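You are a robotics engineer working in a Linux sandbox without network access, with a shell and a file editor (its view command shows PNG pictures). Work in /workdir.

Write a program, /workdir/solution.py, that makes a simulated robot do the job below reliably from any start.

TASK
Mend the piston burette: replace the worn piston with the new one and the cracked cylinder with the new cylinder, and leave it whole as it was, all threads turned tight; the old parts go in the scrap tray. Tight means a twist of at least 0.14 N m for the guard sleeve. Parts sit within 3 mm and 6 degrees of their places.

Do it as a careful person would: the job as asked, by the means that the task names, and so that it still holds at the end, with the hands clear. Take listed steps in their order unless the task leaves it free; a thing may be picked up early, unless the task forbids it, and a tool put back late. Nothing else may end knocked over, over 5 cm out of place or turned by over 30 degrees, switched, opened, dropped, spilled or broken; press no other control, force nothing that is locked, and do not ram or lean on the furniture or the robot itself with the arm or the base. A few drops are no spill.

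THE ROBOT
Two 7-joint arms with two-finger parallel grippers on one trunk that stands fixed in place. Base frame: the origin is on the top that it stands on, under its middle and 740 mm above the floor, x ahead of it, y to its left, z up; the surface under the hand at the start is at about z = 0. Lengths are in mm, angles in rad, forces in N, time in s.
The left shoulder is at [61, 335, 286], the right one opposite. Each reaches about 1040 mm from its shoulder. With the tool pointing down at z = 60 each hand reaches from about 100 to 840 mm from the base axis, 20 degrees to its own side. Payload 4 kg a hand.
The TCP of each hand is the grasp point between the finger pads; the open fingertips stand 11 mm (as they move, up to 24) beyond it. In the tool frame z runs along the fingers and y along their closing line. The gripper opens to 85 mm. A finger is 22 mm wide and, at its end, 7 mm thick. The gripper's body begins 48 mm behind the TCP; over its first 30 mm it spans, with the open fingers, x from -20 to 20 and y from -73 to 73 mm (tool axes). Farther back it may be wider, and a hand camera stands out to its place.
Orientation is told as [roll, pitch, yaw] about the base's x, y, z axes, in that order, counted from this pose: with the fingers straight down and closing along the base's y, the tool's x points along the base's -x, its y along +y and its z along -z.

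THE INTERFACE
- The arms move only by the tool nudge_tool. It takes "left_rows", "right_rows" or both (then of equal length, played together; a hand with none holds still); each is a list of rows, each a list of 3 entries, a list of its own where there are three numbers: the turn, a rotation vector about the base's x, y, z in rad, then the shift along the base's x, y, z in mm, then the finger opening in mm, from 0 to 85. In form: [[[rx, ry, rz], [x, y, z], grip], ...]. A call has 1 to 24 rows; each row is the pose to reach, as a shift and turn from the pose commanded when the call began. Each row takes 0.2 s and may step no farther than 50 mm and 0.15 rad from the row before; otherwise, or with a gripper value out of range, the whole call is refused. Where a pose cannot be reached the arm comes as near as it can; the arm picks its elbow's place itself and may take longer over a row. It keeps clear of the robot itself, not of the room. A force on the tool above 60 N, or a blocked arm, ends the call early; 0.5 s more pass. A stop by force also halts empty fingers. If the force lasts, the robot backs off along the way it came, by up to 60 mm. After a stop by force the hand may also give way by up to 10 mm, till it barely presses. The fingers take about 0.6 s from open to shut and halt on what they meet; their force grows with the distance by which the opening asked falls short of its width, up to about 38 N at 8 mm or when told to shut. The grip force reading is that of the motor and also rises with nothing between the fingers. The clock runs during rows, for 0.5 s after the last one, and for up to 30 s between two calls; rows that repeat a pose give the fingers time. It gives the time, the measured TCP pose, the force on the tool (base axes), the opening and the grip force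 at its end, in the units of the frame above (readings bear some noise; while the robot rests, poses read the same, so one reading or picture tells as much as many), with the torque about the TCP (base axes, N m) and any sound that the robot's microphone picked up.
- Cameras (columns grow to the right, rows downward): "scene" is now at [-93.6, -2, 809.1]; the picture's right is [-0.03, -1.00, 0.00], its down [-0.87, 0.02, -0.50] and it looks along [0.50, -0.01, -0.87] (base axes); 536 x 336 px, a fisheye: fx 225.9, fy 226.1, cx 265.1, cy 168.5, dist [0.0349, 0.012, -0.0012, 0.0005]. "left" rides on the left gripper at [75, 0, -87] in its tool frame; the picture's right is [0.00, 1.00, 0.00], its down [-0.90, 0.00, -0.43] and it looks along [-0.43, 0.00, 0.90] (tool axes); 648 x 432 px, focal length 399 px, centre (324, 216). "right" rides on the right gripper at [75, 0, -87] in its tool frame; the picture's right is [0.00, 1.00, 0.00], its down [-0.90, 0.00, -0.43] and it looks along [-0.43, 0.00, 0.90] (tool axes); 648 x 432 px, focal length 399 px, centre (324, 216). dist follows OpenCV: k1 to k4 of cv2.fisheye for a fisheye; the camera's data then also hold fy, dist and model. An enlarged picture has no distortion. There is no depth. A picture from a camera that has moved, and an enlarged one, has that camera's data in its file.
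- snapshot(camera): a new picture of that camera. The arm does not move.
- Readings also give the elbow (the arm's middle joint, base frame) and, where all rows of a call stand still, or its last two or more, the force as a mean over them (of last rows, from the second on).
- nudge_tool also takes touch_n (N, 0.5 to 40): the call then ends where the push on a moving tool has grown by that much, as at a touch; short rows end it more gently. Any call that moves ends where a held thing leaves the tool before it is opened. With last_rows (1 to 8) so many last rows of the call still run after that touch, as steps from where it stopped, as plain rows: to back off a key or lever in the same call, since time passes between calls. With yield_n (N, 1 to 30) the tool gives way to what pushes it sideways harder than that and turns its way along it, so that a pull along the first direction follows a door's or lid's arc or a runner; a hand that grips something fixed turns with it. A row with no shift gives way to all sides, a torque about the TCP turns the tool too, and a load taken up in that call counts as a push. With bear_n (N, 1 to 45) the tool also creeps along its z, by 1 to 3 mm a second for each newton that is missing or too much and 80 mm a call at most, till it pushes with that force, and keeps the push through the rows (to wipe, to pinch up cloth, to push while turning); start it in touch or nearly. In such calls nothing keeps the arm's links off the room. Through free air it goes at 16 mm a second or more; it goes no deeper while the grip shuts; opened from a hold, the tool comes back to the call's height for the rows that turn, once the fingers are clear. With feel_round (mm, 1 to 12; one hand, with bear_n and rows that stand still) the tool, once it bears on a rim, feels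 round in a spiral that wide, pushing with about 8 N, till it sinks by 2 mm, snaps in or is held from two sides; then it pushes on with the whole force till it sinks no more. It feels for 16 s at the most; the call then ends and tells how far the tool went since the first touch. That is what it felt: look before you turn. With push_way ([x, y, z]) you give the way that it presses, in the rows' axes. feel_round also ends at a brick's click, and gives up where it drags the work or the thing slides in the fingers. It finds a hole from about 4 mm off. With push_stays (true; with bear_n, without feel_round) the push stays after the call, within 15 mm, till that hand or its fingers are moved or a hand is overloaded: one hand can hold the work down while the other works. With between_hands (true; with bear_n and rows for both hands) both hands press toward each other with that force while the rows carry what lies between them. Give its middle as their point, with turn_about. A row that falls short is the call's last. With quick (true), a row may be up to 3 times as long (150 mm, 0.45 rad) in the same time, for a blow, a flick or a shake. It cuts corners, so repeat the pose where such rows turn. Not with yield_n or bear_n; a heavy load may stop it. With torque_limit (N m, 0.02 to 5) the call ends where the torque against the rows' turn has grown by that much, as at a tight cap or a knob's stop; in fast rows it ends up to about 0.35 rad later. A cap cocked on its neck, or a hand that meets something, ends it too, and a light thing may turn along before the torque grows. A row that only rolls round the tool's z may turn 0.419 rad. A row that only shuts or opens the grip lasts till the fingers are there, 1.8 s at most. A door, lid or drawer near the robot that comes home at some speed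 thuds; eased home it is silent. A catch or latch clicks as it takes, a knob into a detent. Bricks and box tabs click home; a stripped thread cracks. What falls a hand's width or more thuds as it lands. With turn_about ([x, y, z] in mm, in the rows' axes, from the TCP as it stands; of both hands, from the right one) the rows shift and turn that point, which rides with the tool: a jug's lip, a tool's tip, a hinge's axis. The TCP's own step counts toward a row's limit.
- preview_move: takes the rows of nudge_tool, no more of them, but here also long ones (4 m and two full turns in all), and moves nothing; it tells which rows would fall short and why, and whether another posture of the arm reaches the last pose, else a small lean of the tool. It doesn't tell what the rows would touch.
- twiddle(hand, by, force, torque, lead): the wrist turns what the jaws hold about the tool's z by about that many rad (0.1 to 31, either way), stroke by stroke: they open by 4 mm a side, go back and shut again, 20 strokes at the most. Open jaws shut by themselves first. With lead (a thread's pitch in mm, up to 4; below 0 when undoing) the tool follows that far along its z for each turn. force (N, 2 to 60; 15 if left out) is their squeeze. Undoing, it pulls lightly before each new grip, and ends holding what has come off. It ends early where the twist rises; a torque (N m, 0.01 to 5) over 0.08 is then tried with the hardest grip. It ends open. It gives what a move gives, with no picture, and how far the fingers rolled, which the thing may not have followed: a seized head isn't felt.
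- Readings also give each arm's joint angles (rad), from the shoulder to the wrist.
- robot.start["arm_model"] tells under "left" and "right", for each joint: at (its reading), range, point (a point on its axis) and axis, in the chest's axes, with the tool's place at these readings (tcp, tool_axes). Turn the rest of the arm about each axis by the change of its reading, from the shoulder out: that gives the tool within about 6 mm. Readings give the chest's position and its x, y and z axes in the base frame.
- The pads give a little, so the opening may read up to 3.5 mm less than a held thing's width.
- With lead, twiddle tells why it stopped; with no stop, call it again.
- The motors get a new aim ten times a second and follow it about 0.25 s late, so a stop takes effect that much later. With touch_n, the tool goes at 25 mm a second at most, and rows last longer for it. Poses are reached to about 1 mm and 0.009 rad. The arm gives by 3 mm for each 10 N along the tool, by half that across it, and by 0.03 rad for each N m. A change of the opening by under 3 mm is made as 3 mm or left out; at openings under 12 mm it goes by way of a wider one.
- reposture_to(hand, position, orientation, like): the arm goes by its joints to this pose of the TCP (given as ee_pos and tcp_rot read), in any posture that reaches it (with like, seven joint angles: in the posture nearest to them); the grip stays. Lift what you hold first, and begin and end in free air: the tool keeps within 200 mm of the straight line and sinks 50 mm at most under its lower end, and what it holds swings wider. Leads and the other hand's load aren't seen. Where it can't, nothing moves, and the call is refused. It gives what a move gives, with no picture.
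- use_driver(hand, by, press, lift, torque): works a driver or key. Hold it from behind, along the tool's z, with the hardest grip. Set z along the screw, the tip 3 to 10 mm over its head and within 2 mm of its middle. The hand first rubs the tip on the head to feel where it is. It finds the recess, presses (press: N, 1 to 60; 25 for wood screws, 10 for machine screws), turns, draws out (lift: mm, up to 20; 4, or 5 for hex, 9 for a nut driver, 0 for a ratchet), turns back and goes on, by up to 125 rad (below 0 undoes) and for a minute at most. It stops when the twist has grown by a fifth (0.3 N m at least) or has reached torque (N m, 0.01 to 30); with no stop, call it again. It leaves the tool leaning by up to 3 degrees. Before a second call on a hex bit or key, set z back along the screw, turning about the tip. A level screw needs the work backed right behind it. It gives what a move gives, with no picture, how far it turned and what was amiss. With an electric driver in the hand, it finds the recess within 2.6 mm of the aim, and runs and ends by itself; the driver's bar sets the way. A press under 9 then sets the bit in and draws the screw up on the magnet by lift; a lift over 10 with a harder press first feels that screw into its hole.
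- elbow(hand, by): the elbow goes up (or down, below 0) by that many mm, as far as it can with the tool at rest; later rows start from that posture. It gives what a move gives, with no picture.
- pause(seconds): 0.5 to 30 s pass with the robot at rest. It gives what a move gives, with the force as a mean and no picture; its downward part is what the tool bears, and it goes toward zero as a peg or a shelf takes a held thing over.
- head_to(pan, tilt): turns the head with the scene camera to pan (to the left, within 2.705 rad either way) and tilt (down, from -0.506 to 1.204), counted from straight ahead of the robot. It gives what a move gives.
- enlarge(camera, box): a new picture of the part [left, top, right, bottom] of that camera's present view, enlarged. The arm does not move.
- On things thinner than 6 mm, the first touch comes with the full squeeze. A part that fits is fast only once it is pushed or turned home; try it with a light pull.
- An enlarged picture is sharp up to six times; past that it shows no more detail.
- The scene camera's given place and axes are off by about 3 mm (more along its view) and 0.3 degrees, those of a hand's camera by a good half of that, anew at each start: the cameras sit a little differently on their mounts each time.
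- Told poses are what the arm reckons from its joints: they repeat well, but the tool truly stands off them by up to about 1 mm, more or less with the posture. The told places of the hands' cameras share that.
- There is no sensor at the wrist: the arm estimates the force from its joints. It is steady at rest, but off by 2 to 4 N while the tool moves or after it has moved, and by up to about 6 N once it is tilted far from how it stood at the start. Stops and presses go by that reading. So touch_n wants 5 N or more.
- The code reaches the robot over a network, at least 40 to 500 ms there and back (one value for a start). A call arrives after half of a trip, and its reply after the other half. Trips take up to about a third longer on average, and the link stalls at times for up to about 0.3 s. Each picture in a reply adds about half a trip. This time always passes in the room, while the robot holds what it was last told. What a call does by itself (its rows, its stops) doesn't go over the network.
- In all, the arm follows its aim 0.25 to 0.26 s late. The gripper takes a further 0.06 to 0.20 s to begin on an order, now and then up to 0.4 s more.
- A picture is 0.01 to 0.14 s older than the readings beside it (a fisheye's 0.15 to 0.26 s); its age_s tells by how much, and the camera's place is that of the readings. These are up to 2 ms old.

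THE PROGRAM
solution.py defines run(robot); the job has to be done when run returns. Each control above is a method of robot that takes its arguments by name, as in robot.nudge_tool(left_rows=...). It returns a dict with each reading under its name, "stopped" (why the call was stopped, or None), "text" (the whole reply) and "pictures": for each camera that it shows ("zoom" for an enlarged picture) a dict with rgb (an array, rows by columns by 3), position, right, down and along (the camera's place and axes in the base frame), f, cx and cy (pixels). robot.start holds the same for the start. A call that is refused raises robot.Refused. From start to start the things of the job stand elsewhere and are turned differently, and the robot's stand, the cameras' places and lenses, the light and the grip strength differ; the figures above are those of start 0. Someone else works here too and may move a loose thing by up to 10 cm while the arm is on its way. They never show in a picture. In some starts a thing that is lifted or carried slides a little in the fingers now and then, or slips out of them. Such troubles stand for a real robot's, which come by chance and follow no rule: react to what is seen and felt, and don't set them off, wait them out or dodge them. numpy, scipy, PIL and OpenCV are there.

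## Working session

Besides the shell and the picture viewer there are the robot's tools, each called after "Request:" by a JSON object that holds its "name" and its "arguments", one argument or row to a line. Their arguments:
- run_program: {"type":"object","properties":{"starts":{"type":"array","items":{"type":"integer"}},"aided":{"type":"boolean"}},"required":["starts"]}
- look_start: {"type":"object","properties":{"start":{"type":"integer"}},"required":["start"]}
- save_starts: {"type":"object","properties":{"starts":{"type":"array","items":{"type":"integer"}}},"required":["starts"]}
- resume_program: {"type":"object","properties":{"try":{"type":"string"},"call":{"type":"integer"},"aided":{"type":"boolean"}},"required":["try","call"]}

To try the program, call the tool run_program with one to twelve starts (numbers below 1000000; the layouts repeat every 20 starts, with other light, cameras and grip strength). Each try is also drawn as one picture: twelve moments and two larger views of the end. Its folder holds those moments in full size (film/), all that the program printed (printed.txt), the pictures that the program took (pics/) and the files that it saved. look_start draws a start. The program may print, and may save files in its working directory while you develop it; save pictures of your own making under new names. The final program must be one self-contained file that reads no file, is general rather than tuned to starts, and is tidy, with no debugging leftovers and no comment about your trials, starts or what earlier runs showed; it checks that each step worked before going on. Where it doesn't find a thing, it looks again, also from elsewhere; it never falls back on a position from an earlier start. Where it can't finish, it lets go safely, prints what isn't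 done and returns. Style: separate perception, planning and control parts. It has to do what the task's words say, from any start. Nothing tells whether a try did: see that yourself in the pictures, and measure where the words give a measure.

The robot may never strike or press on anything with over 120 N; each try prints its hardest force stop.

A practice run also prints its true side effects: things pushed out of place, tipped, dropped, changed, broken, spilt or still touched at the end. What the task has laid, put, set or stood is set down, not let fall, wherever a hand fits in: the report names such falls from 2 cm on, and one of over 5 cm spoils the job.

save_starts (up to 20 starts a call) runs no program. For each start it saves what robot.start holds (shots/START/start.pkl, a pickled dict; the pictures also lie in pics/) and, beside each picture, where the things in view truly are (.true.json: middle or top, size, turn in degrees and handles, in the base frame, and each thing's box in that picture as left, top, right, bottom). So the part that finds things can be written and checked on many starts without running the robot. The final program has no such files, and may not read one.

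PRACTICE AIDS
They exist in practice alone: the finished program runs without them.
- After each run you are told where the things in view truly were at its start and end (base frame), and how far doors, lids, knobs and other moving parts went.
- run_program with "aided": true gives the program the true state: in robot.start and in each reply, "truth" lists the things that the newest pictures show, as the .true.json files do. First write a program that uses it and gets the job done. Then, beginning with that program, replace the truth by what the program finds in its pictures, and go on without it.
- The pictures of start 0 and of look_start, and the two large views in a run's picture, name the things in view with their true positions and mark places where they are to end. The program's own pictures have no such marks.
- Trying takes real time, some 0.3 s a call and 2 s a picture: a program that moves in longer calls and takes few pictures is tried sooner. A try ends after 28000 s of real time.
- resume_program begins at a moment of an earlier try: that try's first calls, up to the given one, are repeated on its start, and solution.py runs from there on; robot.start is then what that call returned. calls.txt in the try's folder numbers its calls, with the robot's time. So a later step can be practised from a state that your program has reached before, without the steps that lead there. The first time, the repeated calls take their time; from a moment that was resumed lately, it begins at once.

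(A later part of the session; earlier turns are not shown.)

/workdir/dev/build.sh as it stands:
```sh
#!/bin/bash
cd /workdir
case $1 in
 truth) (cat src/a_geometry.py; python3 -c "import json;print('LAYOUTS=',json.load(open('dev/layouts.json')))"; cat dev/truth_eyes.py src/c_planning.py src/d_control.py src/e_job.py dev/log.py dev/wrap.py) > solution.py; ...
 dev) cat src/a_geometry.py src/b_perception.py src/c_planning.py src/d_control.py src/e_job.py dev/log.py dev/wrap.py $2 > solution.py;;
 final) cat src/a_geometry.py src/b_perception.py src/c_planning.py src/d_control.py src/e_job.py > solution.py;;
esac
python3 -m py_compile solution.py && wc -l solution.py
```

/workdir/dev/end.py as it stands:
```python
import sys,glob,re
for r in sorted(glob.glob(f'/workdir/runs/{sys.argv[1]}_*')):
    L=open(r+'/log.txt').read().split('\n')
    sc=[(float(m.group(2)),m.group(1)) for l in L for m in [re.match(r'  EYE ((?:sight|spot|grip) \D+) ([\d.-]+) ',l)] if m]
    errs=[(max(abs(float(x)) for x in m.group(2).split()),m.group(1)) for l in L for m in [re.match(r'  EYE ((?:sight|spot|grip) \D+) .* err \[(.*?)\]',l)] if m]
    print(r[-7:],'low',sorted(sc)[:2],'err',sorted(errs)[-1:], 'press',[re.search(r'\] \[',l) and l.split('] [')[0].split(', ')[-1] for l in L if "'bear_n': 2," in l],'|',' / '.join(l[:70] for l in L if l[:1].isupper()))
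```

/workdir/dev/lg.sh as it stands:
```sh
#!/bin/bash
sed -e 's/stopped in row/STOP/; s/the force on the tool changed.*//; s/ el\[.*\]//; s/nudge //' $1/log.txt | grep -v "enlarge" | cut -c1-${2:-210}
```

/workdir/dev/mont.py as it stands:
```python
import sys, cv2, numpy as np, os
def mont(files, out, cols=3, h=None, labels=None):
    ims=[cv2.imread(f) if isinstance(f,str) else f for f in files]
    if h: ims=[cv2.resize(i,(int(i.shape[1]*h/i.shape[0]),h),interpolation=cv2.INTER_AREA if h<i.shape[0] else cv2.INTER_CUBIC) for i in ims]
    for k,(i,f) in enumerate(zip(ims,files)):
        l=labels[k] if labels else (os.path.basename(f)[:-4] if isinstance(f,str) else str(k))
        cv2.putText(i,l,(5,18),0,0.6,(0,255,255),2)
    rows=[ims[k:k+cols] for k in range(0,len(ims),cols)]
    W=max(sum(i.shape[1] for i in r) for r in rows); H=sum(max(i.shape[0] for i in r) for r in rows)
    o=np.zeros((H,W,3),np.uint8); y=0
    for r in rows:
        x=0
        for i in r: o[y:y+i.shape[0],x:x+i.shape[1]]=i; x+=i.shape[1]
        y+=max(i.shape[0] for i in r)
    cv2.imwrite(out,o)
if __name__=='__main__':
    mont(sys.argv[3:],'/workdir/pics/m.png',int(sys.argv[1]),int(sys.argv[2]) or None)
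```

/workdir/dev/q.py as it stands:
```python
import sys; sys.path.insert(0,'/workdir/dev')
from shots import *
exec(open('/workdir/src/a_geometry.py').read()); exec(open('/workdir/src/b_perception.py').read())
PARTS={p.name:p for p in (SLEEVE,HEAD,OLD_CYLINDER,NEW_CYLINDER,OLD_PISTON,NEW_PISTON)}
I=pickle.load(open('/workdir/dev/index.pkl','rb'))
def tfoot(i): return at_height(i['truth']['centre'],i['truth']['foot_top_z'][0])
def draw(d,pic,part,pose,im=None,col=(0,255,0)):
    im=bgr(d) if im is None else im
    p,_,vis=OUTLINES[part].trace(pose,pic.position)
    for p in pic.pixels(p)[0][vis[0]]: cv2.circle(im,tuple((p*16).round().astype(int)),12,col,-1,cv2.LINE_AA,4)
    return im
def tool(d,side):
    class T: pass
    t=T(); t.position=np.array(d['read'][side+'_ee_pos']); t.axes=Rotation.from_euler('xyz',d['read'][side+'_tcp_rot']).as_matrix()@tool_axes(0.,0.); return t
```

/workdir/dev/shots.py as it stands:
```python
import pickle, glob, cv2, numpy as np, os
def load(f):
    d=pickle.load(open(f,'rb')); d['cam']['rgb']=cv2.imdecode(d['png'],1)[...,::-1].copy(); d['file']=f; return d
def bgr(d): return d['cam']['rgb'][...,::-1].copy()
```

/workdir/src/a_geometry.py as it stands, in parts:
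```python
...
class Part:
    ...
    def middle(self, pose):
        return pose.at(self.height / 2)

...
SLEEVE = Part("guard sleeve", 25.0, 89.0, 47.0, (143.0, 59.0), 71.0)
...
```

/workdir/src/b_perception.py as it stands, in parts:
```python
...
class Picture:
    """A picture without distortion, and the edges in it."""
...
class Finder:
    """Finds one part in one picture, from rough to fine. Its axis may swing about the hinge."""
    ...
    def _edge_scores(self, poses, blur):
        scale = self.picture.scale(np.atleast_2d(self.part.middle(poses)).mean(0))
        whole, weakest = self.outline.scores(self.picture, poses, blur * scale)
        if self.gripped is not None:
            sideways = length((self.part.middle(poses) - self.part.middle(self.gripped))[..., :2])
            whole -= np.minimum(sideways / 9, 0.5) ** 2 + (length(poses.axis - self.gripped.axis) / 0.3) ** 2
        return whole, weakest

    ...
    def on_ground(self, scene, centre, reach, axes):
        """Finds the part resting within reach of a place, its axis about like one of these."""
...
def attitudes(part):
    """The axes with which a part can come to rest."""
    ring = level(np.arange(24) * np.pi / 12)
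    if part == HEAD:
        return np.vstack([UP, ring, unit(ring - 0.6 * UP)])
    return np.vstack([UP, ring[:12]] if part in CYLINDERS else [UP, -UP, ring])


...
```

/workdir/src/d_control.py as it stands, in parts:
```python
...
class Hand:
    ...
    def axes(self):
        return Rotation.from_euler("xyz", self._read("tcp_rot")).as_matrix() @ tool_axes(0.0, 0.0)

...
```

```bash
cd /workdir; cat dev/v5.py | head -30; python3 dev/v5.py runs/030_start43 "valve head" sight,grip 0 999 4 300; ls pics | head -50
```

```text
from q import *
from mont import mont
import sys
run,part,kinds=sys.argv[1],sys.argv[2],sys.argv[3].split(','); lo,hi=int(sys.argv[4]),int(sys.argv[5])
ims=[];lab=[]
for f in sorted(glob.glob(f'/workdir/runs/{run}/shot*.pkl')):
    d=load(f); t=d['tag']
    if isinstance(t,dict) and part in t['part'] and t['kind'] in kinds and 'box' in d['kw']:
        ims.append(bgr(d)); lab.append(f[-8:-4]+' '+t['kind'])
print(len(ims)); mont(ims[lo:hi],'/workdir/pics/m.png',int(sys.argv[6]) if len(sys.argv)>6 else 4,int(sys.argv[7]) if len(sys.argv)>7 else 260,lab[lo:hi])
0
m.png
m0.png
m1.png
m2.png
m3.png
m4.pngTraceback (most recent call last):
  File "/workdir/dev/v5.py", line 10, in <module>
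    print(len(ims)); mont(ims[lo:hi],'/workdir/pics/m.png',int(sys.argv[6]) if len(sys.argv)>6 else 4,int(sys.argv[7]) if len(sys.argv)>7 else 260,lab[lo:hi])
                     ~~~~^^^^^^^^^^^^^^^^^^^^^^^^^^^^^^^^^^^^^^^^^^^^^^^^^^^^^^^^^^^^^^^^^^^^^^^^^^^^^^^^^^^^^^^^^^^^^^^^^^^^^^^^^^^^^^^^^^^^^^^^^^^^^^^^^^^^^
  File "/workdir/dev/mont.py", line 9, in mont
    W=max(sum(i.shape[1] for i in r) for r in rows); H=sum(max(i.shape[0] for i in r) for r in rows)
ValueError: max() iterable argument is empty
```

View /workdir/pics/m.png

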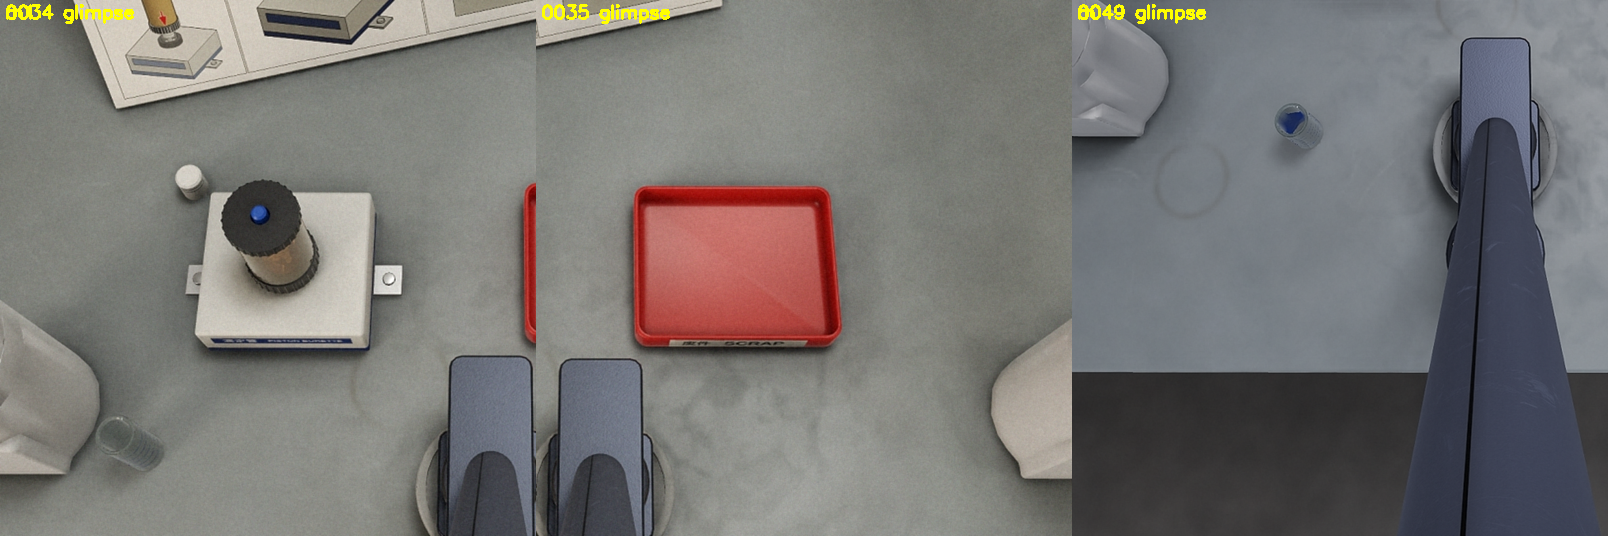

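```bash
cd /workdir; python3 dev/v5.py 030_start43 "valve head" sight,grip,spot 0 999 4 260
```

```text
15
```

View /workdir/pics/m.png

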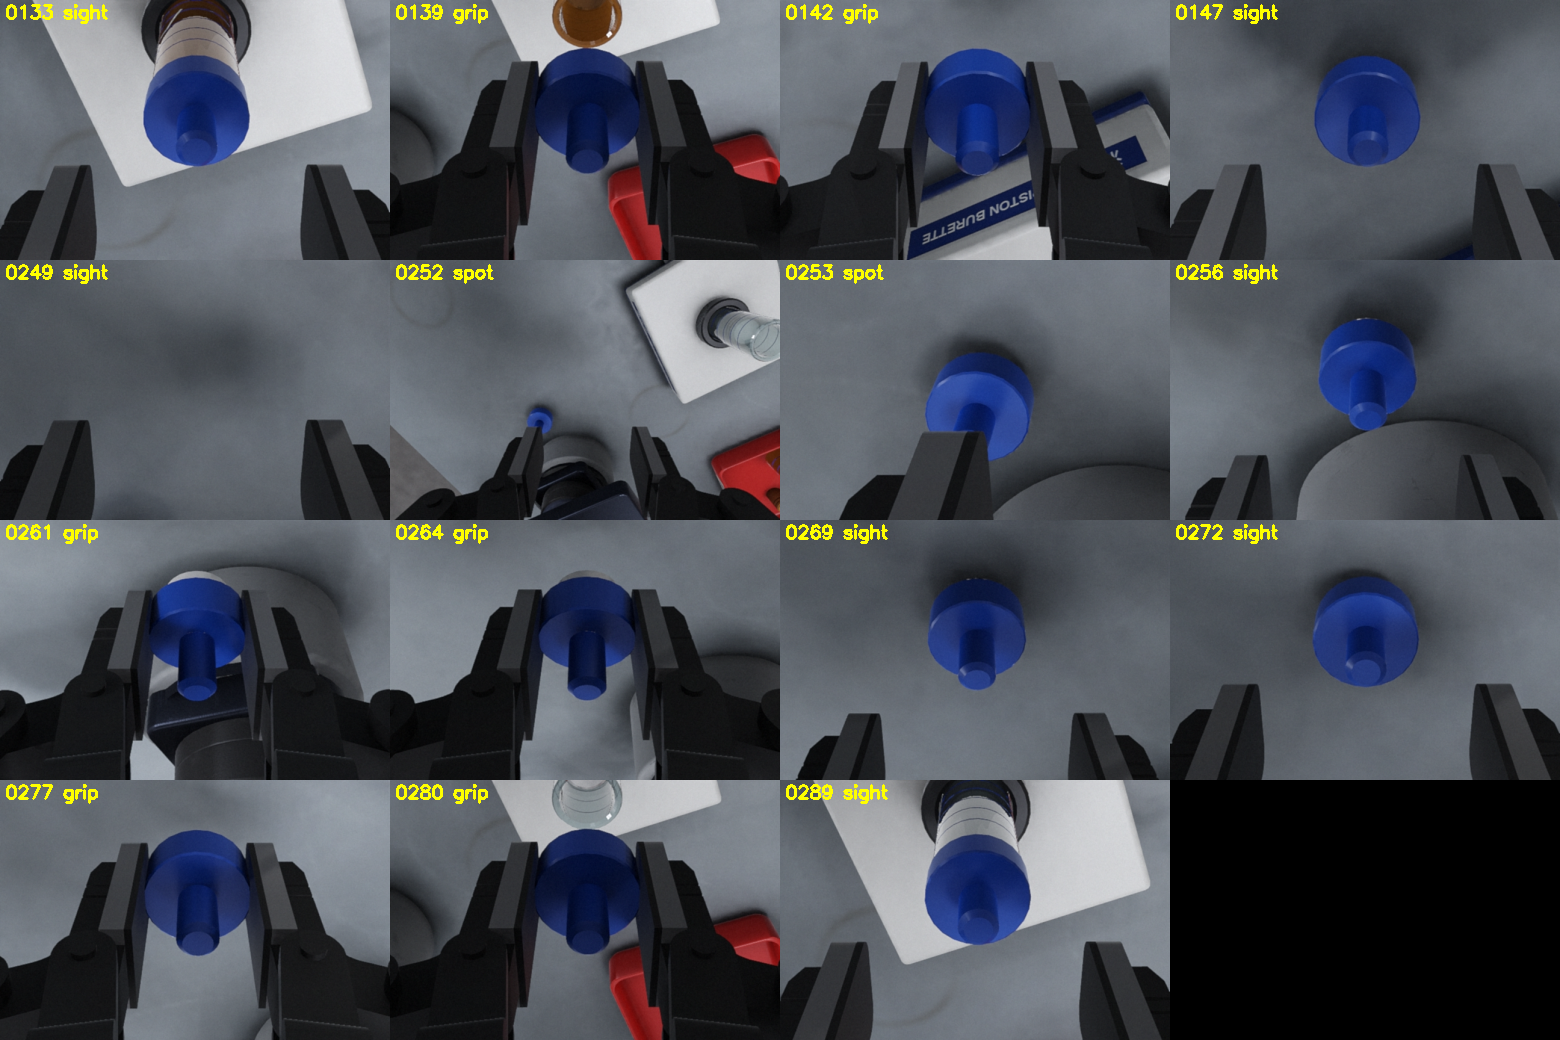

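```bash
cd /workdir; dev/build.sh dev dev/probe.py
```

```text
1695 solution.py
```

Request:
{"name": "run_program", "arguments": {
  "starts": [45,46,47,48,49,51,52,54,56,58,63,70],
  "aided": true
}}

```text
start 45: the program ran to its end; ended at 565 s after 283 calls; force stops 0; side effects: none; picture: runs/032_start45/film.png
truly, at the start (base frame, mm): new cylinder middle [304.0, 155.0, 35.0], turned -66.0 degrees; guard sleeve middle [208.0, 100.0, 92.0], turned -90.0 degrees; scrap top [218.0, -150.0, 4.0], turned -90.0 degrees; burette leaflet middle [462.0, 128.0, 133.0], turned -93.0 degrees; scrap tray middle [218.0, -150.0, 14.0], turned -90.0 degrees
truly, at the end (base frame, mm): valve head middle [208.0, 101.0, 125.0], turned -80.0 degrees; guard sleeve middle [208.0, 100.0, 92.0], turned 150.0 degrees; cracked cylinder middle [234.0, -112.0, 39.0], turned -80.0 degrees; scrap top [218.0, -150.0, 4.0], turned -90.0 degrees
The burette is mended. cpu 24

start 46: the program ran to its end; ended at 594 s after 294 calls; force stops 0; side effects: none; picture: runs/032_start46/film.png
truly, at the start (base frame, mm): new piston middle [114.0, 253.0, 13.0], turned 7.0 degrees; new cylinder middle [353.0, 92.0, 35.0], turned -57.0 degrees; guard sleeve middle [208.0, 100.0, 92.0], turned -90.0 degrees; scrap top [218.0, -150.0, 4.0], turned -90.0 degrees; burette leaflet middle [523.0, 45.0, 133.0], turned -98.0 degrees; scrap tray middle [218.0, -150.0, 14.0], turned -90.0 degrees
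truly, at the end (base frame, mm): valve head middle [208.0, 101.0, 125.0], turned -90.0 degrees; guard sleeve middle [208.0, 100.0, 92.0], turned 151.0 degrees; cracked cylinder middle [233.0, -112.0, 39.0], turned -90.0 degrees; scrap top [218.0, -150.0, 4.0], turned -90.0 degrees
The burette is mended. cpu 23

start 47: the program ran to its end; ended at 595 s after 296 calls; force stops 0; side effects: none; picture: runs/032_start47/film.png
truly, at the start (base frame, mm): new piston middle [338.0, 169.0, 13.0], turned 166.0 degrees; new cylinder middle [190.0, 290.0, 35.0], turned -118.0 degrees; guard sleeve middle [208.0, 0.0, 92.0], turned -90.0 degrees; scrap top [218.0, -250.0, 4.0], turned -90.0 degrees; burette leaflet middle [508.0, 76.0, 133.0], turned -92.0 degrees; scrap tray middle [218.0, -250.0, 14.0], turned -90.0 degrees
truly, at the end (base frame, mm): new piston middle [208.0, 0.0, 74.0], turned -169.0 degrees; valve head middle [208.0, 0.0, 125.0], turned -61.0 degrees; guard sleeve middle [208.0, 0.0, 92.0], turned 153.0 degrees; cracked cylinder middle [232.0, -221.0, 39.0], turned -130.0 degrees; scrap top [218.0, -250.0, 4.0], turned -90.0 degrees
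Trying again: the valve head is not where it was.
The burette is mended. cpu 28

start 48: the program ran to its end; ended at 573 s after 302 calls; force stops 0; side effects: none; picture: runs/032_start48/film.png
truly, at the start (base frame, mm): new piston middle [302.0, 190.0, 13.0], turned -27.0 degrees; new cylinder middle [179.0, 335.0, 35.0], turned -125.0 degrees; valve head middle [258.0, 100.0, 125.0], turned -90.0 degrees; guard sleeve middle [258.0, 100.0, 92.0], turned -90.0 degrees; scrap top [268.0, -150.0, 4.0], turned -90.0 degrees; burette leaflet middle [528.0, 135.0, 133.0], turned -79.0 degrees; scrap tray middle [268.0, -150.0, 14.0], turned -90.0 degrees
truly, at the end (base frame, mm): new piston middle [258.0, 100.0, 74.0], turned -33.0 degrees; valve head middle [258.0, 101.0, 125.0], turned -90.0 degrees; guard sleeve middle [258.0, 100.0, 92.0], turned 156.0 degrees; cracked cylinder middle [268.0, -124.0, 39.0], turned -110.0 degrees; scrap top [268.0, -150.0, 4.0], turned -90.0 degrees
The burette is mended. cpu 23

start 49: the program ran to its end; ended at 548 s after 276 calls; force stops 0; side effects: none; picture: runs/032_start49/film.png
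truly, at the start (base frame, mm): new cylinder middle [269.0, 224.0, 35.0], turned -170.0 degrees; valve head middle [258.0, 50.0, 125.0], turned -90.0 degrees; guard sleeve middle [258.0, 50.0, 92.0], turned -90.0 degrees; scrap top [268.0, -200.0, 4.0], turned -90.0 degrees; burette leaflet middle [462.0, 133.0, 133.0], turned -86.0 degrees; scrap tray middle [268.0, -200.0, 14.0], turned -90.0 degrees
truly, at the end (base frame, mm): new cylinder middle [258.0, 50.0, 80.0], turned -180.0 degrees; valve head middle [258.0, 50.0, 125.0], turned -80.0 degrees; guard sleeve middle [258.0, 50.0, 92.0], turned 149.0 degrees; cracked cylinder middle [285.0, -171.0, 39.0], turned -130.0 degrees; scrap top [268.0, -200.0, 4.0], turned -90.0 degrees
The burette is mended. cpu 20

start 51: the program ran to its end; ended at 595 s after 302 calls; force stops 0; side effects: none; picture: runs/032_start51/film.png
truly, at the start (base frame, mm): new piston middle [364.0, 244.0, 13.0], turned -164.0 degrees; new cylinder middle [205.0, 361.0, 35.0], turned -41.0 degrees; guard sleeve middle [208.0, 150.0, 92.0], turned -90.0 degrees; scrap top [218.0, -100.0, 4.0], turned -90.0 degrees; burette leaflet middle [544.0, 215.0, 133.0], turned -82.0 degrees; scrap tray middle [218.0, -100.0, 14.0], turned -90.0 degrees
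truly, at the end (base frame, mm): new piston middle [208.0, 150.0, 74.0], turned -133.0 degrees; valve head middle [209.0, 150.0, 125.0], turned -71.0 degrees; guard sleeve middle [208.0, 150.0, 92.0], turned 150.0 degrees; cracked cylinder middle [217.0, -73.0, 39.0], turned -100.0 degrees; scrap top [218.0, -100.0, 4.0], turned -90.0 degrees
The burette is mended. cpu 22

start 52: the program ran to its end; ended at 585 s after 287 calls; force stops 0; side effects: none; picture: runs/032_start52/film.png
truly, at the start (base frame, mm): new piston middle [386.0, 218.0, 13.0], turned -88.0 degrees; new cylinder middle [184.0, 208.0, 35.0], turned 137.0 degrees; guard sleeve middle [258.0, 50.0, 92.0], turned -90.0 degrees; scrap top [268.0, -200.0, 4.0], turned -90.0 degrees; burette leaflet middle [557.0, 57.0, 133.0], turned -79.0 degrees; scrap tray middle [268.0, -200.0, 14.0], turned -90.0 degrees
truly, at the end (base frame, mm): new piston middle [258.0, 50.0, 74.0], turned 162.0 degrees; valve head middle [258.0, 50.0, 125.0], turned -109.0 degrees; guard sleeve middle [258.0, 50.0, 92.0], turned 145.0 degrees; cracked cylinder middle [284.0, -161.0, 39.0], turned -139.0 degrees; scrap top [268.0, -200.0, 4.0], turned -90.0 degrees
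The burette is mended. cpu 21

start 54: the program ran to its end; ended at 639 s after 295 calls; force stops 0; side effects: none; picture: runs/032_start54/film.png
truly, at the start (base frame, mm): new cylinder middle [226.0, 225.0, 35.0], turned -118.0 degrees; guard sleeve middle [208.0, 0.0, 92.0], turned -90.0 degrees; scrap top [218.0, -250.0, 4.0], turned -90.0 degrees; burette leaflet middle [498.0, -70.0, 133.0], turned -91.0 degrees; scrap tray middle [218.0, -250.0, 14.0], turned -90.0 degrees
truly, at the end (base frame, mm): valve head middle [208.0, 0.0, 125.0], turned -82.0 degrees; guard sleeve middle [208.0, 0.0, 92.0], turned 136.0 degrees; cracked cylinder middle [217.0, -221.0, 39.0], turned -90.0 degrees; scrap top [218.0, -250.0, 4.0], turned -90.0 degrees
The burette is mended. cpu 22

start 56: the program ran to its end; ended at 543 s after 281 calls; force stops 0; side effects: none; picture: runs/032_start56/film.png
truly, at the start (base frame, mm): new cylinder middle [333.0, 212.0, 35.0], turned 71.0 degrees; valve head middle [308.0, 0.0, 125.0], turned -90.0 degrees; guard sleeve middle [308.0, 0.0, 92.0], turned -90.0 degrees; scrap top [318.0, -250.0, 4.0], turned -90.0 degrees; burette leaflet middle [549.0, 1.0, 133.0], turned -84.0 degrees; scrap tray middle [318.0, -250.0, 14.0], turned -90.0 degrees
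truly, at the end (base frame, mm): new cylinder middle [308.0, 0.0, 80.0], turned 70.0 degrees; valve head middle [308.0, 0.0, 125.0], turned -90.0 degrees; guard sleeve middle [308.0, 0.0, 92.0], turned 140.0 degrees; cracked cylinder middle [337.0, -220.0, 39.0], turned -140.0 degrees; scrap top [318.0, -250.0, 4.0], turned -90.0 degrees
The burette is mended. cpu 20

start 58: the program ran to its end; ended at 935 s after 452 calls; force stops 0; side effects: none; picture: runs/032_start58/film.png
truly, at the start (base frame, mm): new cylinder middle [243.0, 266.0, 35.0], turned -2.0 degrees; guard sleeve middle [208.0, 0.0, 92.0], turned -90.0 degrees; scrap top [218.0, -250.0, 4.0], turned -90.0 degrees; burette leaflet middle [546.0, -47.0, 133.0], turned -79.0 degrees; scrap tray middle [218.0, -250.0, 14.0], turned -90.0 degrees
truly, at the end (base frame, mm): valve head middle [208.0, 0.0, 125.0], turned -109.0 degrees; guard sleeve middle [516.0, -590.0, 25.0], turned 116.0 degrees; cracked cylinder middle [216.0, -222.0, 39.0], turned -90.0 degrees; scrap top [217.0, -250.0, 4.0], turned -90.0 degrees
Trying again: the guard sleeve has left the fingers.
Stopped: the guard sleeve is nowhere to be seen. Not done: screw the guard sleeve on tight; take the hands away. cpu 160

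start 63: the program ran to its end; ended at 675 s after 296 calls; force stops 0; side effects: none; picture: runs/032_start63/film.png
truly, at the start (base frame, mm): new cylinder middle [17.0, 160.0, 35.0], turned -56.0 degrees; guard sleeve middle [208.0, 100.0, 92.0], turned -90.0 degrees; scrap top [218.0, -150.0, 4.0], turned -90.0 degrees; burette leaflet middle [424.0, -15.0, 133.0], turned -96.0 degrees; scrap tray middle [218.0, -150.0, 14.0], turned -90.0 degrees
truly, at the end (base frame, mm): valve head middle [208.0, 101.0, 125.0], turned 11.0 degrees; guard sleeve middle [208.0, 100.0, 92.0], turned 151.0 degrees; cracked cylinder middle [233.0, -113.0, 39.0], turned -80.0 degrees; scrap top [218.0, -150.0, 4.0], turned -90.0 degrees
The burette is mended. cpu 24

start 70: the program ran to its end; ended at 596 s after 324 calls; force stops 0; side effects: none; picture: runs/032_start70/film.png
truly, at the start (base frame, mm): new cylinder middle [29.0, 247.0, 35.0], turned -148.0 degrees; guard sleeve middle [158.0, 150.0, 92.0], turned -90.0 degrees; scrap top [168.0, -100.0, 4.0], turned -90.0 degrees; burette leaflet middle [447.0, 125.0, 133.0], turned -76.0 degrees; scrap tray middle [168.0, -100.0, 14.0], turned -90.0 degrees
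truly, at the end (base frame, mm): valve head middle [158.0, 150.0, 125.0], turned -141.0 degrees; guard sleeve middle [158.0, 150.0, 92.0], turned 145.0 degrees; cracked cylinder middle [166.0, -75.0, 39.0], turned -100.0 degrees; scrap top [168.0, -100.0, 4.0], turned -90.0 degrees
Trying again: the valve head is not where it was.
The burette is mended. cpu 32
```

```bash
cd /workdir; python3 dev/end.py 032 | cut -c1-300; dev/lg.sh runs/032_start58 230 | grep -n -B8 -A30 "left the fingers" | cut -c1-230
```

```text
start45 low [(0.59, 'spot new cylinder'), (0.62, 'grip new cylinder')] err [(1.3, 'sight guard sleeve')] press ['117.6', '139.3'] | The burette is mended.
start46 low [(0.65, 'grip new cylinder'), (0.67, 'grip worn piston')] err [(1.9, 'sight valve head')] press ['113.5', '139.5'] | The burette is mended.
start47 low [(-0.0, 'sight valve head'), (0.14, 'spot new piston')] err [(1.4, 'grip worn piston')] press ['117.4', '139.3'] | Trying again: the valve head is not where it was. / The burette is mended.
start48 low [(0.25, 'spot new cylinder'), (0.56, 'sight new cylinder')] err [(1.9, 'grip cracked cylinder')] press ['113.1', '140.0'] | The burette is mended.
start49 low [(0.63, 'grip worn piston'), (0.63, 'sight new cylinder')] err [(1.9, 'sight guard sleeve')] press ['113.4', '139.1'] | The burette is mended.
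start51 low [(0.49, 'spot new cylinder'), (0.67, 'grip new cylinder')] err [(1.4, 'grip new cylinder')] press ['115.1', '139.7'] | The burette is mended.
start52 low [(0.69, 'sight new cylinder'), (0.71, 'grip worn piston')] err [(1.9, 'grip cracked cylinder')] press ['95.9', '115.0', '139.4'] | The burette is mended.
start54 low [(0.59, 'grip worn piston'), (0.6, 'sight valve head')] err [(1.8, 'grip cracked cylinder')] press ['118.2', '139.7'] | The burette is mended.
start56 low [(0.64, 'sight new piston'), (0.68, 'grip new cylinder')] err [(1.9, 'grip cracked cylinder')] press ['117.5', '139.6'] | The burette is mended.
start58 low [(0.1, 'spot guard sleeve'), (0.11, 'spot guard sleeve')] err [(1.8, 'grip valve head')] press ['112.3', '139.3'] | Trying again: the guard sleeve has left the fingers. / Stopped: the guard sleeve is nowhere to be seen. Not done: screw the g
start63 low [(0.61, 'grip new cylinder'), (0.65, 'sight new cylinder')] err [(2.7, 'sight new cylinder')] press ['113.1', '140.0'] | The burette is mended.
start70 low [(-0.0, 'sight valve head'), (0.56, 'sight valve head')] err [(1.5, 'sight new cylinder')] press ['112.9', '139.5'] | Trying again: the valve head is not where it was. / The burette is mended.
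187-  #217 l4  t387.6 [208.5, 0.4, 184.6] [0.0, -0.009, 1.923] F[1.7, 2.5, -1.0] Mz-0.02 w44.4 g0.1 j7 -0.098
188-  EYE sight valve head 0.83 [208.3   0.  124.7] [0. 0. 1.] err [ 0.3  0.  -0.3] tilt 0
189-  #220 l9  t390.6 [368.6, -159.9, 131.0] [0.0, 0.0, 2.093] F[2.3, 2.4, 0.2] Mz0.13 w66.4 g0.2 j7 -0.117
190-  EYE sight guard sleeve 0.83 [ 368.8 -160.4   44.5] [0. 0. 1.] err [ 0.8 -0.4 -0.5] tilt 0
191-  #222 l1  t391.8 [368.5, -159.7, 131.2] [0.0, 0.002, 2.093] F[2.3, 2.4, 0.1] Mz0.13 w66.4 g0.1 j7 -0.117
192-  #223 l8 {'touch_n': 15} t394.6 [368.7, -160.4, 81.3] [0.0, 0.002, 2.093] F[1.7, 2.1, -0.5] Mz0.11 w66.4 g0.1 j7 -0.131
193-  #224 l2  t396.0 [368.6, -160.4, 81.3] [0.0, 0.002, 2.093] F[1.8, 2.2, -0.3] Mz0.18 w49.1 g34.4 j7 -0.131
194-  #225 l4  t397.5 [368.9, -160.5, 130.6] [0.0, 0.004, 2.093] F[0.5, 2.5, 0.7] Mz0.31 w42.0 g0.1 j7 -0.115 STOP 4 (left hand): the held thing left the tool; the commanded pose is now the measured one
195:Trying again: the guard sleeve has left the fingers.
196-  #226 l4  t398.9 [368.6, -160.7, 176.4] [0.0, 0.006, 2.093] F[2.4, 2.5, -0.6] Mz0.1 w42.0 g0.0 j7 -0.103
197-  #228 l1  t399.8 [368.6, -160.6, 184.9] [0.0, 0.004, 2.093] F[2.5, 2.8, -0.3] Mz-0.19 w42.0 g0.0 j7 -0.099
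198-  EYE spot guard sleeve 0.24 NONE truth [508.0, -574.0, 25.0]
199-  #232 l13  t406.0 [459.7, 101.1, 406.5] [0.0, 0.478, 2.649] F[3.8, 1.5, 1.1] Mz-0.21 w42.0 g0.1 j7 -0.047
200-  #233 l12  t409.0 [539.9, 329.8, 600.8] [0.007, 0.895, -3.136] F[4.7, 0.0, 2.2] Mz-0.19 w42.0 g0.1 j7 -0.024
201-  EYE glimpse guard sleeve 0.24 [ 246.7 -271.5   29.6] [-0. -1.  0.] err [-269.3  318.5    4.6] tilt 90
202-  EYE glimpse guard sleeve 0.27 [ 183.  -211.    29.6] [0.29 0.96 0.  ] err [-333.   379.     4.6] tilt 90
203-  EYE glimpse guard sleeve 0.66 [ 513.5 -590.4   25.6] [-0.9  -0.43  0.  ] err [-2.5 -0.4  0.6] tilt 90
204-  #238 l19  t421.7 [500.3, -148.3, 383.5] [-0.002, 0.826, 2.419] F[5.0, 2.1, 1.1] Mz-0.88 w84.8 g0.1 j7 -0.576
205-  #239 l19  t426.8 [473.0, -477.9, 135.4] [0.007, 0.789, 1.925] F[3.5, 3.4, 1.5] Mz-0.4 w84.8 g0.1 j7 -0.058
206-  EYE spot guard sleeve 0.4 NONE truth [516.0, -590.0, 25.0]
207-  #243 l19  t435.3 [500.4, -149.7, 383.6] [-0.007, 0.836, 2.409] F[4.0, 3.3, 0.1] Mz-0.64 w84.8 g0.0 j7 -0.559
208-  #244 l19  t439.7 [540.3, 329.4, 600.6] [0.005, 0.897, 3.14] F[4.7, 1.6, 3.0] Mz-0.52 w84.8 g0.0 j7 -0.023
209-  EYE glimpse guard sleeve 0.23 [520.7 189.4  44.5] [ 0.  0. -1.] err [  4.7 779.4  19.5] tilt 90
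210-  EYE glimpse guard sleeve 0.17 [ 672.1 -300.2   25.6] [ 0.67 -0.74  0.  ] err [156.1 289.8   0.6] tilt 90
211-  EYE glimpse guard sleeve 0.18 [ 142.2 -338.3   44.5] [0. 0. 1.] err [-373.8  251.7   19.5] tilt 90
212-  EYE glimpse guard sleeve 0.36 [176.6   3.6  84.5] [ 0.  0. -1.] err [-339.4  593.6   59.5] tilt 90
213-  EYE glimpse guard sleeve 0.66 [ 513.7 -590.    25.6] [-0.9  -0.44  0.  ] err [-2.3 -0.   0.6] tilt 90
214-  #251 l19  t455.1 [499.8, -148.6, 383.4] [-0.004, 0.831, 2.414] F[4.6, 2.2, 0.3] Mz-0.47 w84.8 g0.0 j7 -0.571
215-  #252 l19  t459.6 [473.2, -477.5, 135.3] [-0.007, 0.784, 1.921] F[3.8, 1.5, 1.2] Mz-0.37 w84.8 g0.0 j7 -0.082
216-  EYE spot guard sleeve 0.34 NONE truth [516.0, -590.0, 25.0]
217-  #256 l19  t467.5 [500.1, -146.8, 383.3] [0.002, 0.831, 2.424] F[4.0, 1.5, 0.9] Mz-0.37 w84.8 g0.0 j7 -0.571
218-  #257 l19  t471.8 [540.1, 330.1, 601.4] [0.001, 0.899, 3.138] F[5.4, 2.3, 0.9] Mz-0.35 w84.8 g0.0 j7 -0.023
219-  EYE glimpse guard sleeve 0.45 [707.6 239.4  25.5] [-0.22  0.98  0.  ] err [191.6 829.4   0.5] tilt 90
220-  #260 l18  t478.9 [707.5, 239.6, 186.0] [0.001, 0.002, 3.142] F[2.3, 2.1, 0.1] Mz0.16 w84.8 g0.0 j7 -0.113
221-  EYE spot guard sleeve 0.21 NONE truth [516.0, -590.0, 25.0]
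222-  #263 l18  t485.4 [540.1, 330.2, 601.8] [0.002, 0.901, 3.142] F[4.0, 2.0, 0.2] Mz-0.36 w84.8 g0.1 j7 -0.021
223-  EYE glimpse guard sleeve 0.67 [ 513.7 -590.7   25.6] [-0.9  -0.43  0.  ] err [-2.3 -0.7  0.6] tilt 90
224-  #266 l19  t492.4 [500.1, -148.6, 384.6] [-0.009, 0.832, 2.412] F[5.2, 2.2, 1.1] Mz-0.68 w84.8 g0.1 j7 -0.593
225-  #267 l19  t496.8 [473.4, -477.3, 135.3] [0.002, 0.782, 1.927] F[3.9, 2.7, 0.6] Mz-0.48 w84.8 g0.0 j7 -0.091
```

View /workdir/runs/032_start58/film.png

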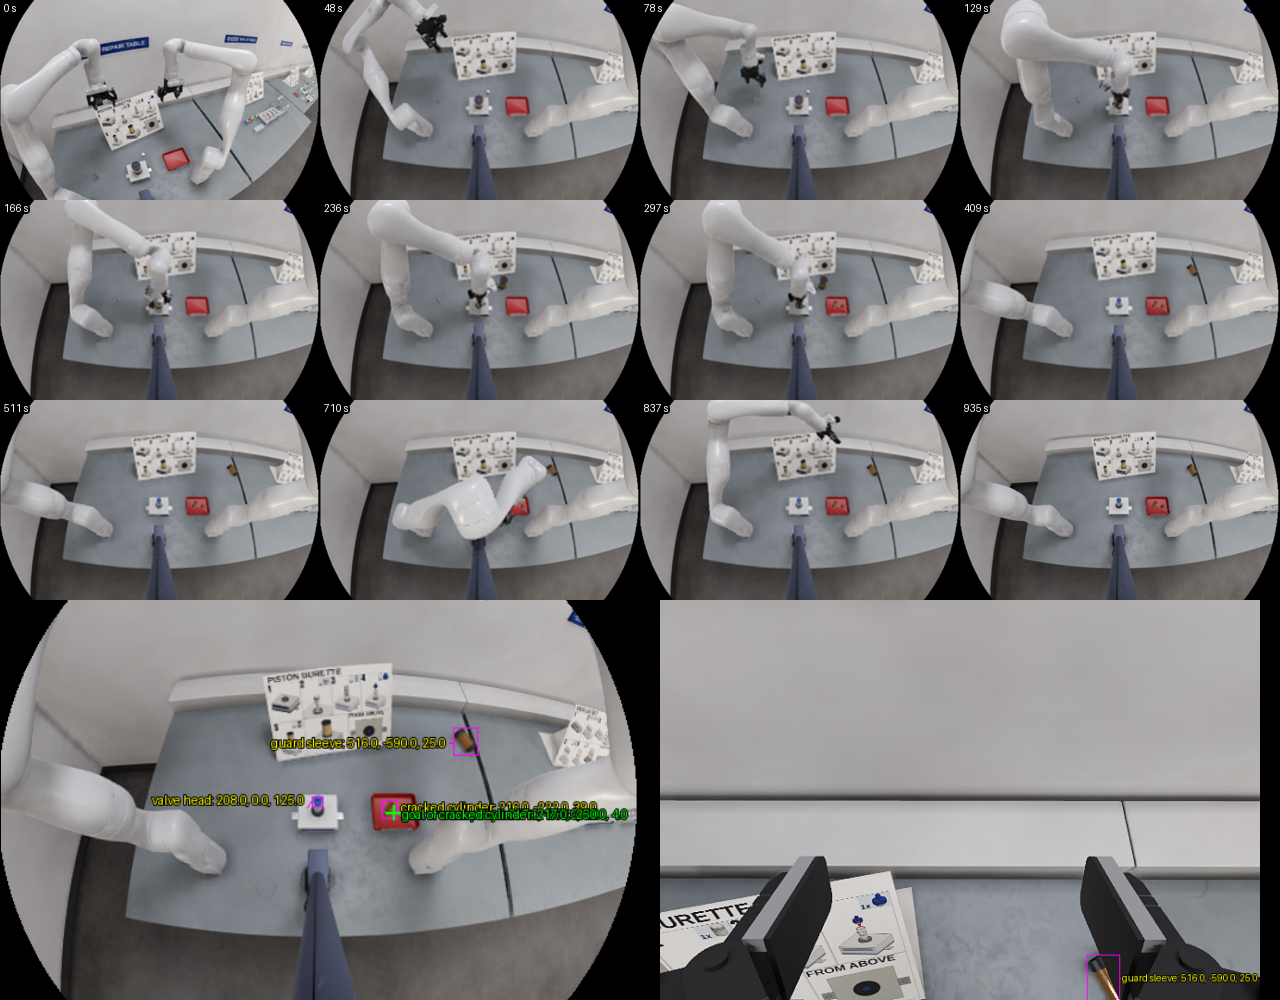

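```bash
cd /workdir; python3 dev/v5.py 032_start58 "guard sleeve" spot 0 8 4 260; cat dev/q.py; grep "EYE spot guard" runs/032_start58/log.txt | cut -c1-80 | head -70 | awk '{print $5}' | tr '\n' ' '
```

```text
57
import sys; sys.path.insert(0,'/workdir/dev')
from shots import *
exec(open('/workdir/src/a_geometry.py').read()); exec(open('/workdir/src/b_perception.py').read())
PARTS={p.name:p for p in (SLEEVE,HEAD,OLD_CYLINDER,NEW_CYLINDER,OLD_PISTON,NEW_PISTON)}
I=pickle.load(open('/workdir/dev/index.pkl','rb'))
def tfoot(i): return at_height(i['truth']['centre'],i['truth']['foot_top_z'][0])
def draw(d,pic,part,pose,im=None,col=(0,255,0)):
    im=bgr(d) if im is None else im
    p,_,vis=OUTLINES[part].trace(pose,pic.position)
    for p in pic.pixels(p)[0][vis[0]]: cv2.circle(im,tuple((p*16).round().astype(int)),12,col,-1,cv2.LINE_AA,4)
    return im
def tool(d,side):
    class T: pass
    t=T(); t.position=np.array(d['read'][side+'_ee_pos']); t.axes=Rotation.from_euler('xyz',d['read'][side+'_tcp_rot']).as_matrix()@tool_axes(0.,0.); return t
0.24 0.4 0.34 0.21 0.41 0.18 0.26 0.25 0.25 0.17 0.2 0.18 0.23 0.17 0.23 0.22 0.18 0.18 0.16 0.27 0.1 0.14 0.15 0.18 0.18 0.16 0.11 0.23 0.25 0.18 0.12 0.25 0.2 0.24 0.17 0.24 0.23 0.2 0.15 0.14 0.2 0.35 0.19 0.24 0.17 0.16 
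```

View /workdir/pics/m.png

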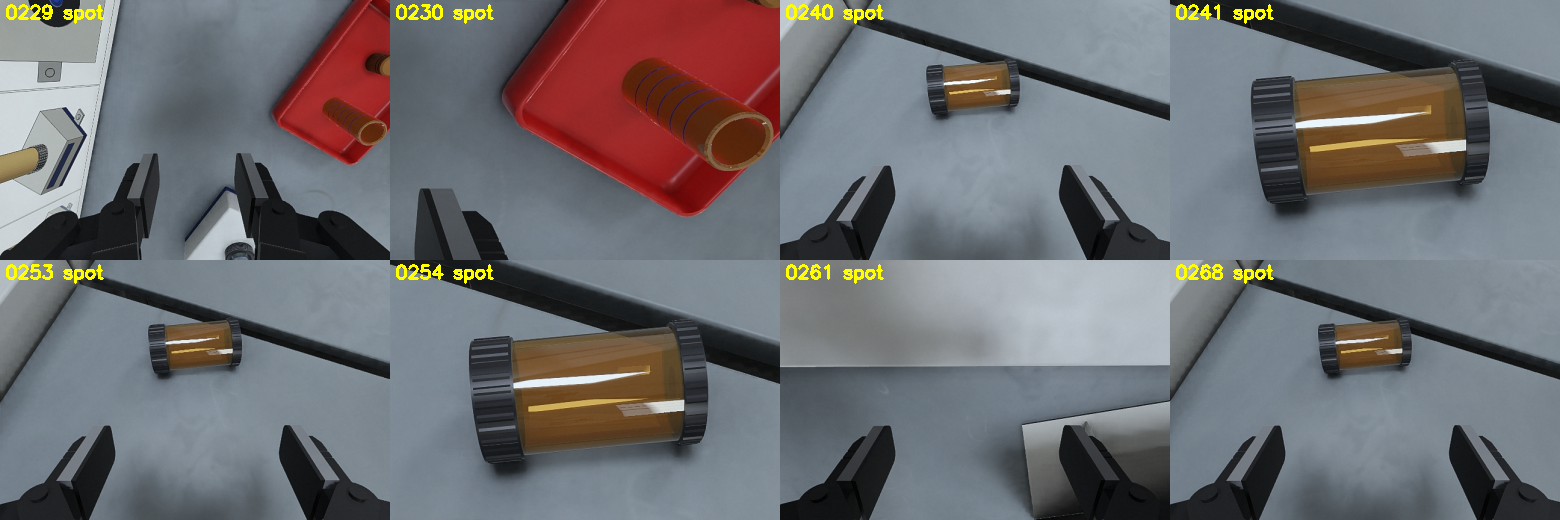

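```bash
cd /workdir/dev; cat shots.py; cat sc.py; cat > q10.py <<'E'
from sc import *
from mont import mont
ims=[]
for n in (241,254):
    d=load(f'/workdir/runs/032_start58/shot{n:04d}.pkl'); t=d['tag']; h=tool(d,t['side'])
    data=dict(d['cam'],rgb=bgr(d)[...,::-1]); data['position']=h.position+h.axes@t['mount']
    pic=Picture(data); sc=scene_for(58); F=Finder(pic,SLEEVE)
    s,p=F.on_ground(sc,np.array([516,-590,25.]),16,attitudes(SLEEVE)); print(s,SLEEVE.middle(p),p.axis,F._edge_scores(p,.12))
    ims.append(draw(d,pic,SLEEVE,p)); ims.append(cv2.cvtColor((F.likeness*100).clip(0,255).astype(np.uint8),cv2.COLOR_GRAY2BGR))
mont(ims,'/workdir/pics/m.png',2,432)
E
```

```text
import pickle, glob, cv2, numpy as np, os
def load(f):
    d=pickle.load(open(f,'rb')); d['cam']['rgb']=cv2.imdecode(d['png'],1)[...,::-1].copy(); d['file']=f; return d
def bgr(d): return d['cam']['rgb'][...,::-1].copy()
from q import *
import json
L=json.load(open('/workdir/dev/layouts.json'))
TRUNK = [((0, 0, 0), (0, 0, 100), 55), ((-100, 0, 100), (55, 0, 100), 32),((30, 0, 110), (-95, 0, 760), 35), ((-95, 0, 810), (-95, 0, 811), 85)]
def cols(y):
    sh=np.array([61,y,286.]); foot=at_height(sh,0)
    return [(foot, sh - 60 * UP, 47), (foot - [25, 0, 0], foot + [-25, 0, 100], 42),(sh - 10 * UP, sh, 62)]
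POSTS=TRUNK+cols(335)+cols(-335)
def scene_of(n):
    T=L[str(n%20)]; pl=lambda k:Place(at_height(T.get(k,dict(p=[800,-32]))['p'],0),np.radians(T.get(k,dict(yaw=0))['yaw']))
    return Scene(pl('guard sleeve'),pl('scrap tray'),pl('burette leaflet'),POSTS)
```

```bash
cd /workdir/dev; sed -i 's/scene_for/scene_of/' q10.py; python3 q10.py
```

```text
0.3658439490892948 [ 524.60850071 -586.17652607   25.55      ] [0.9001842  0.43550935 0.        ] (array([0.41945025]), array([0.29358628]))
0.33494597994393993 [ 524.70563324 -586.09409045   25.55      ] [0.89187349 0.45228495 0.        ] (array([0.39367071]), array([0.27712167]))
```

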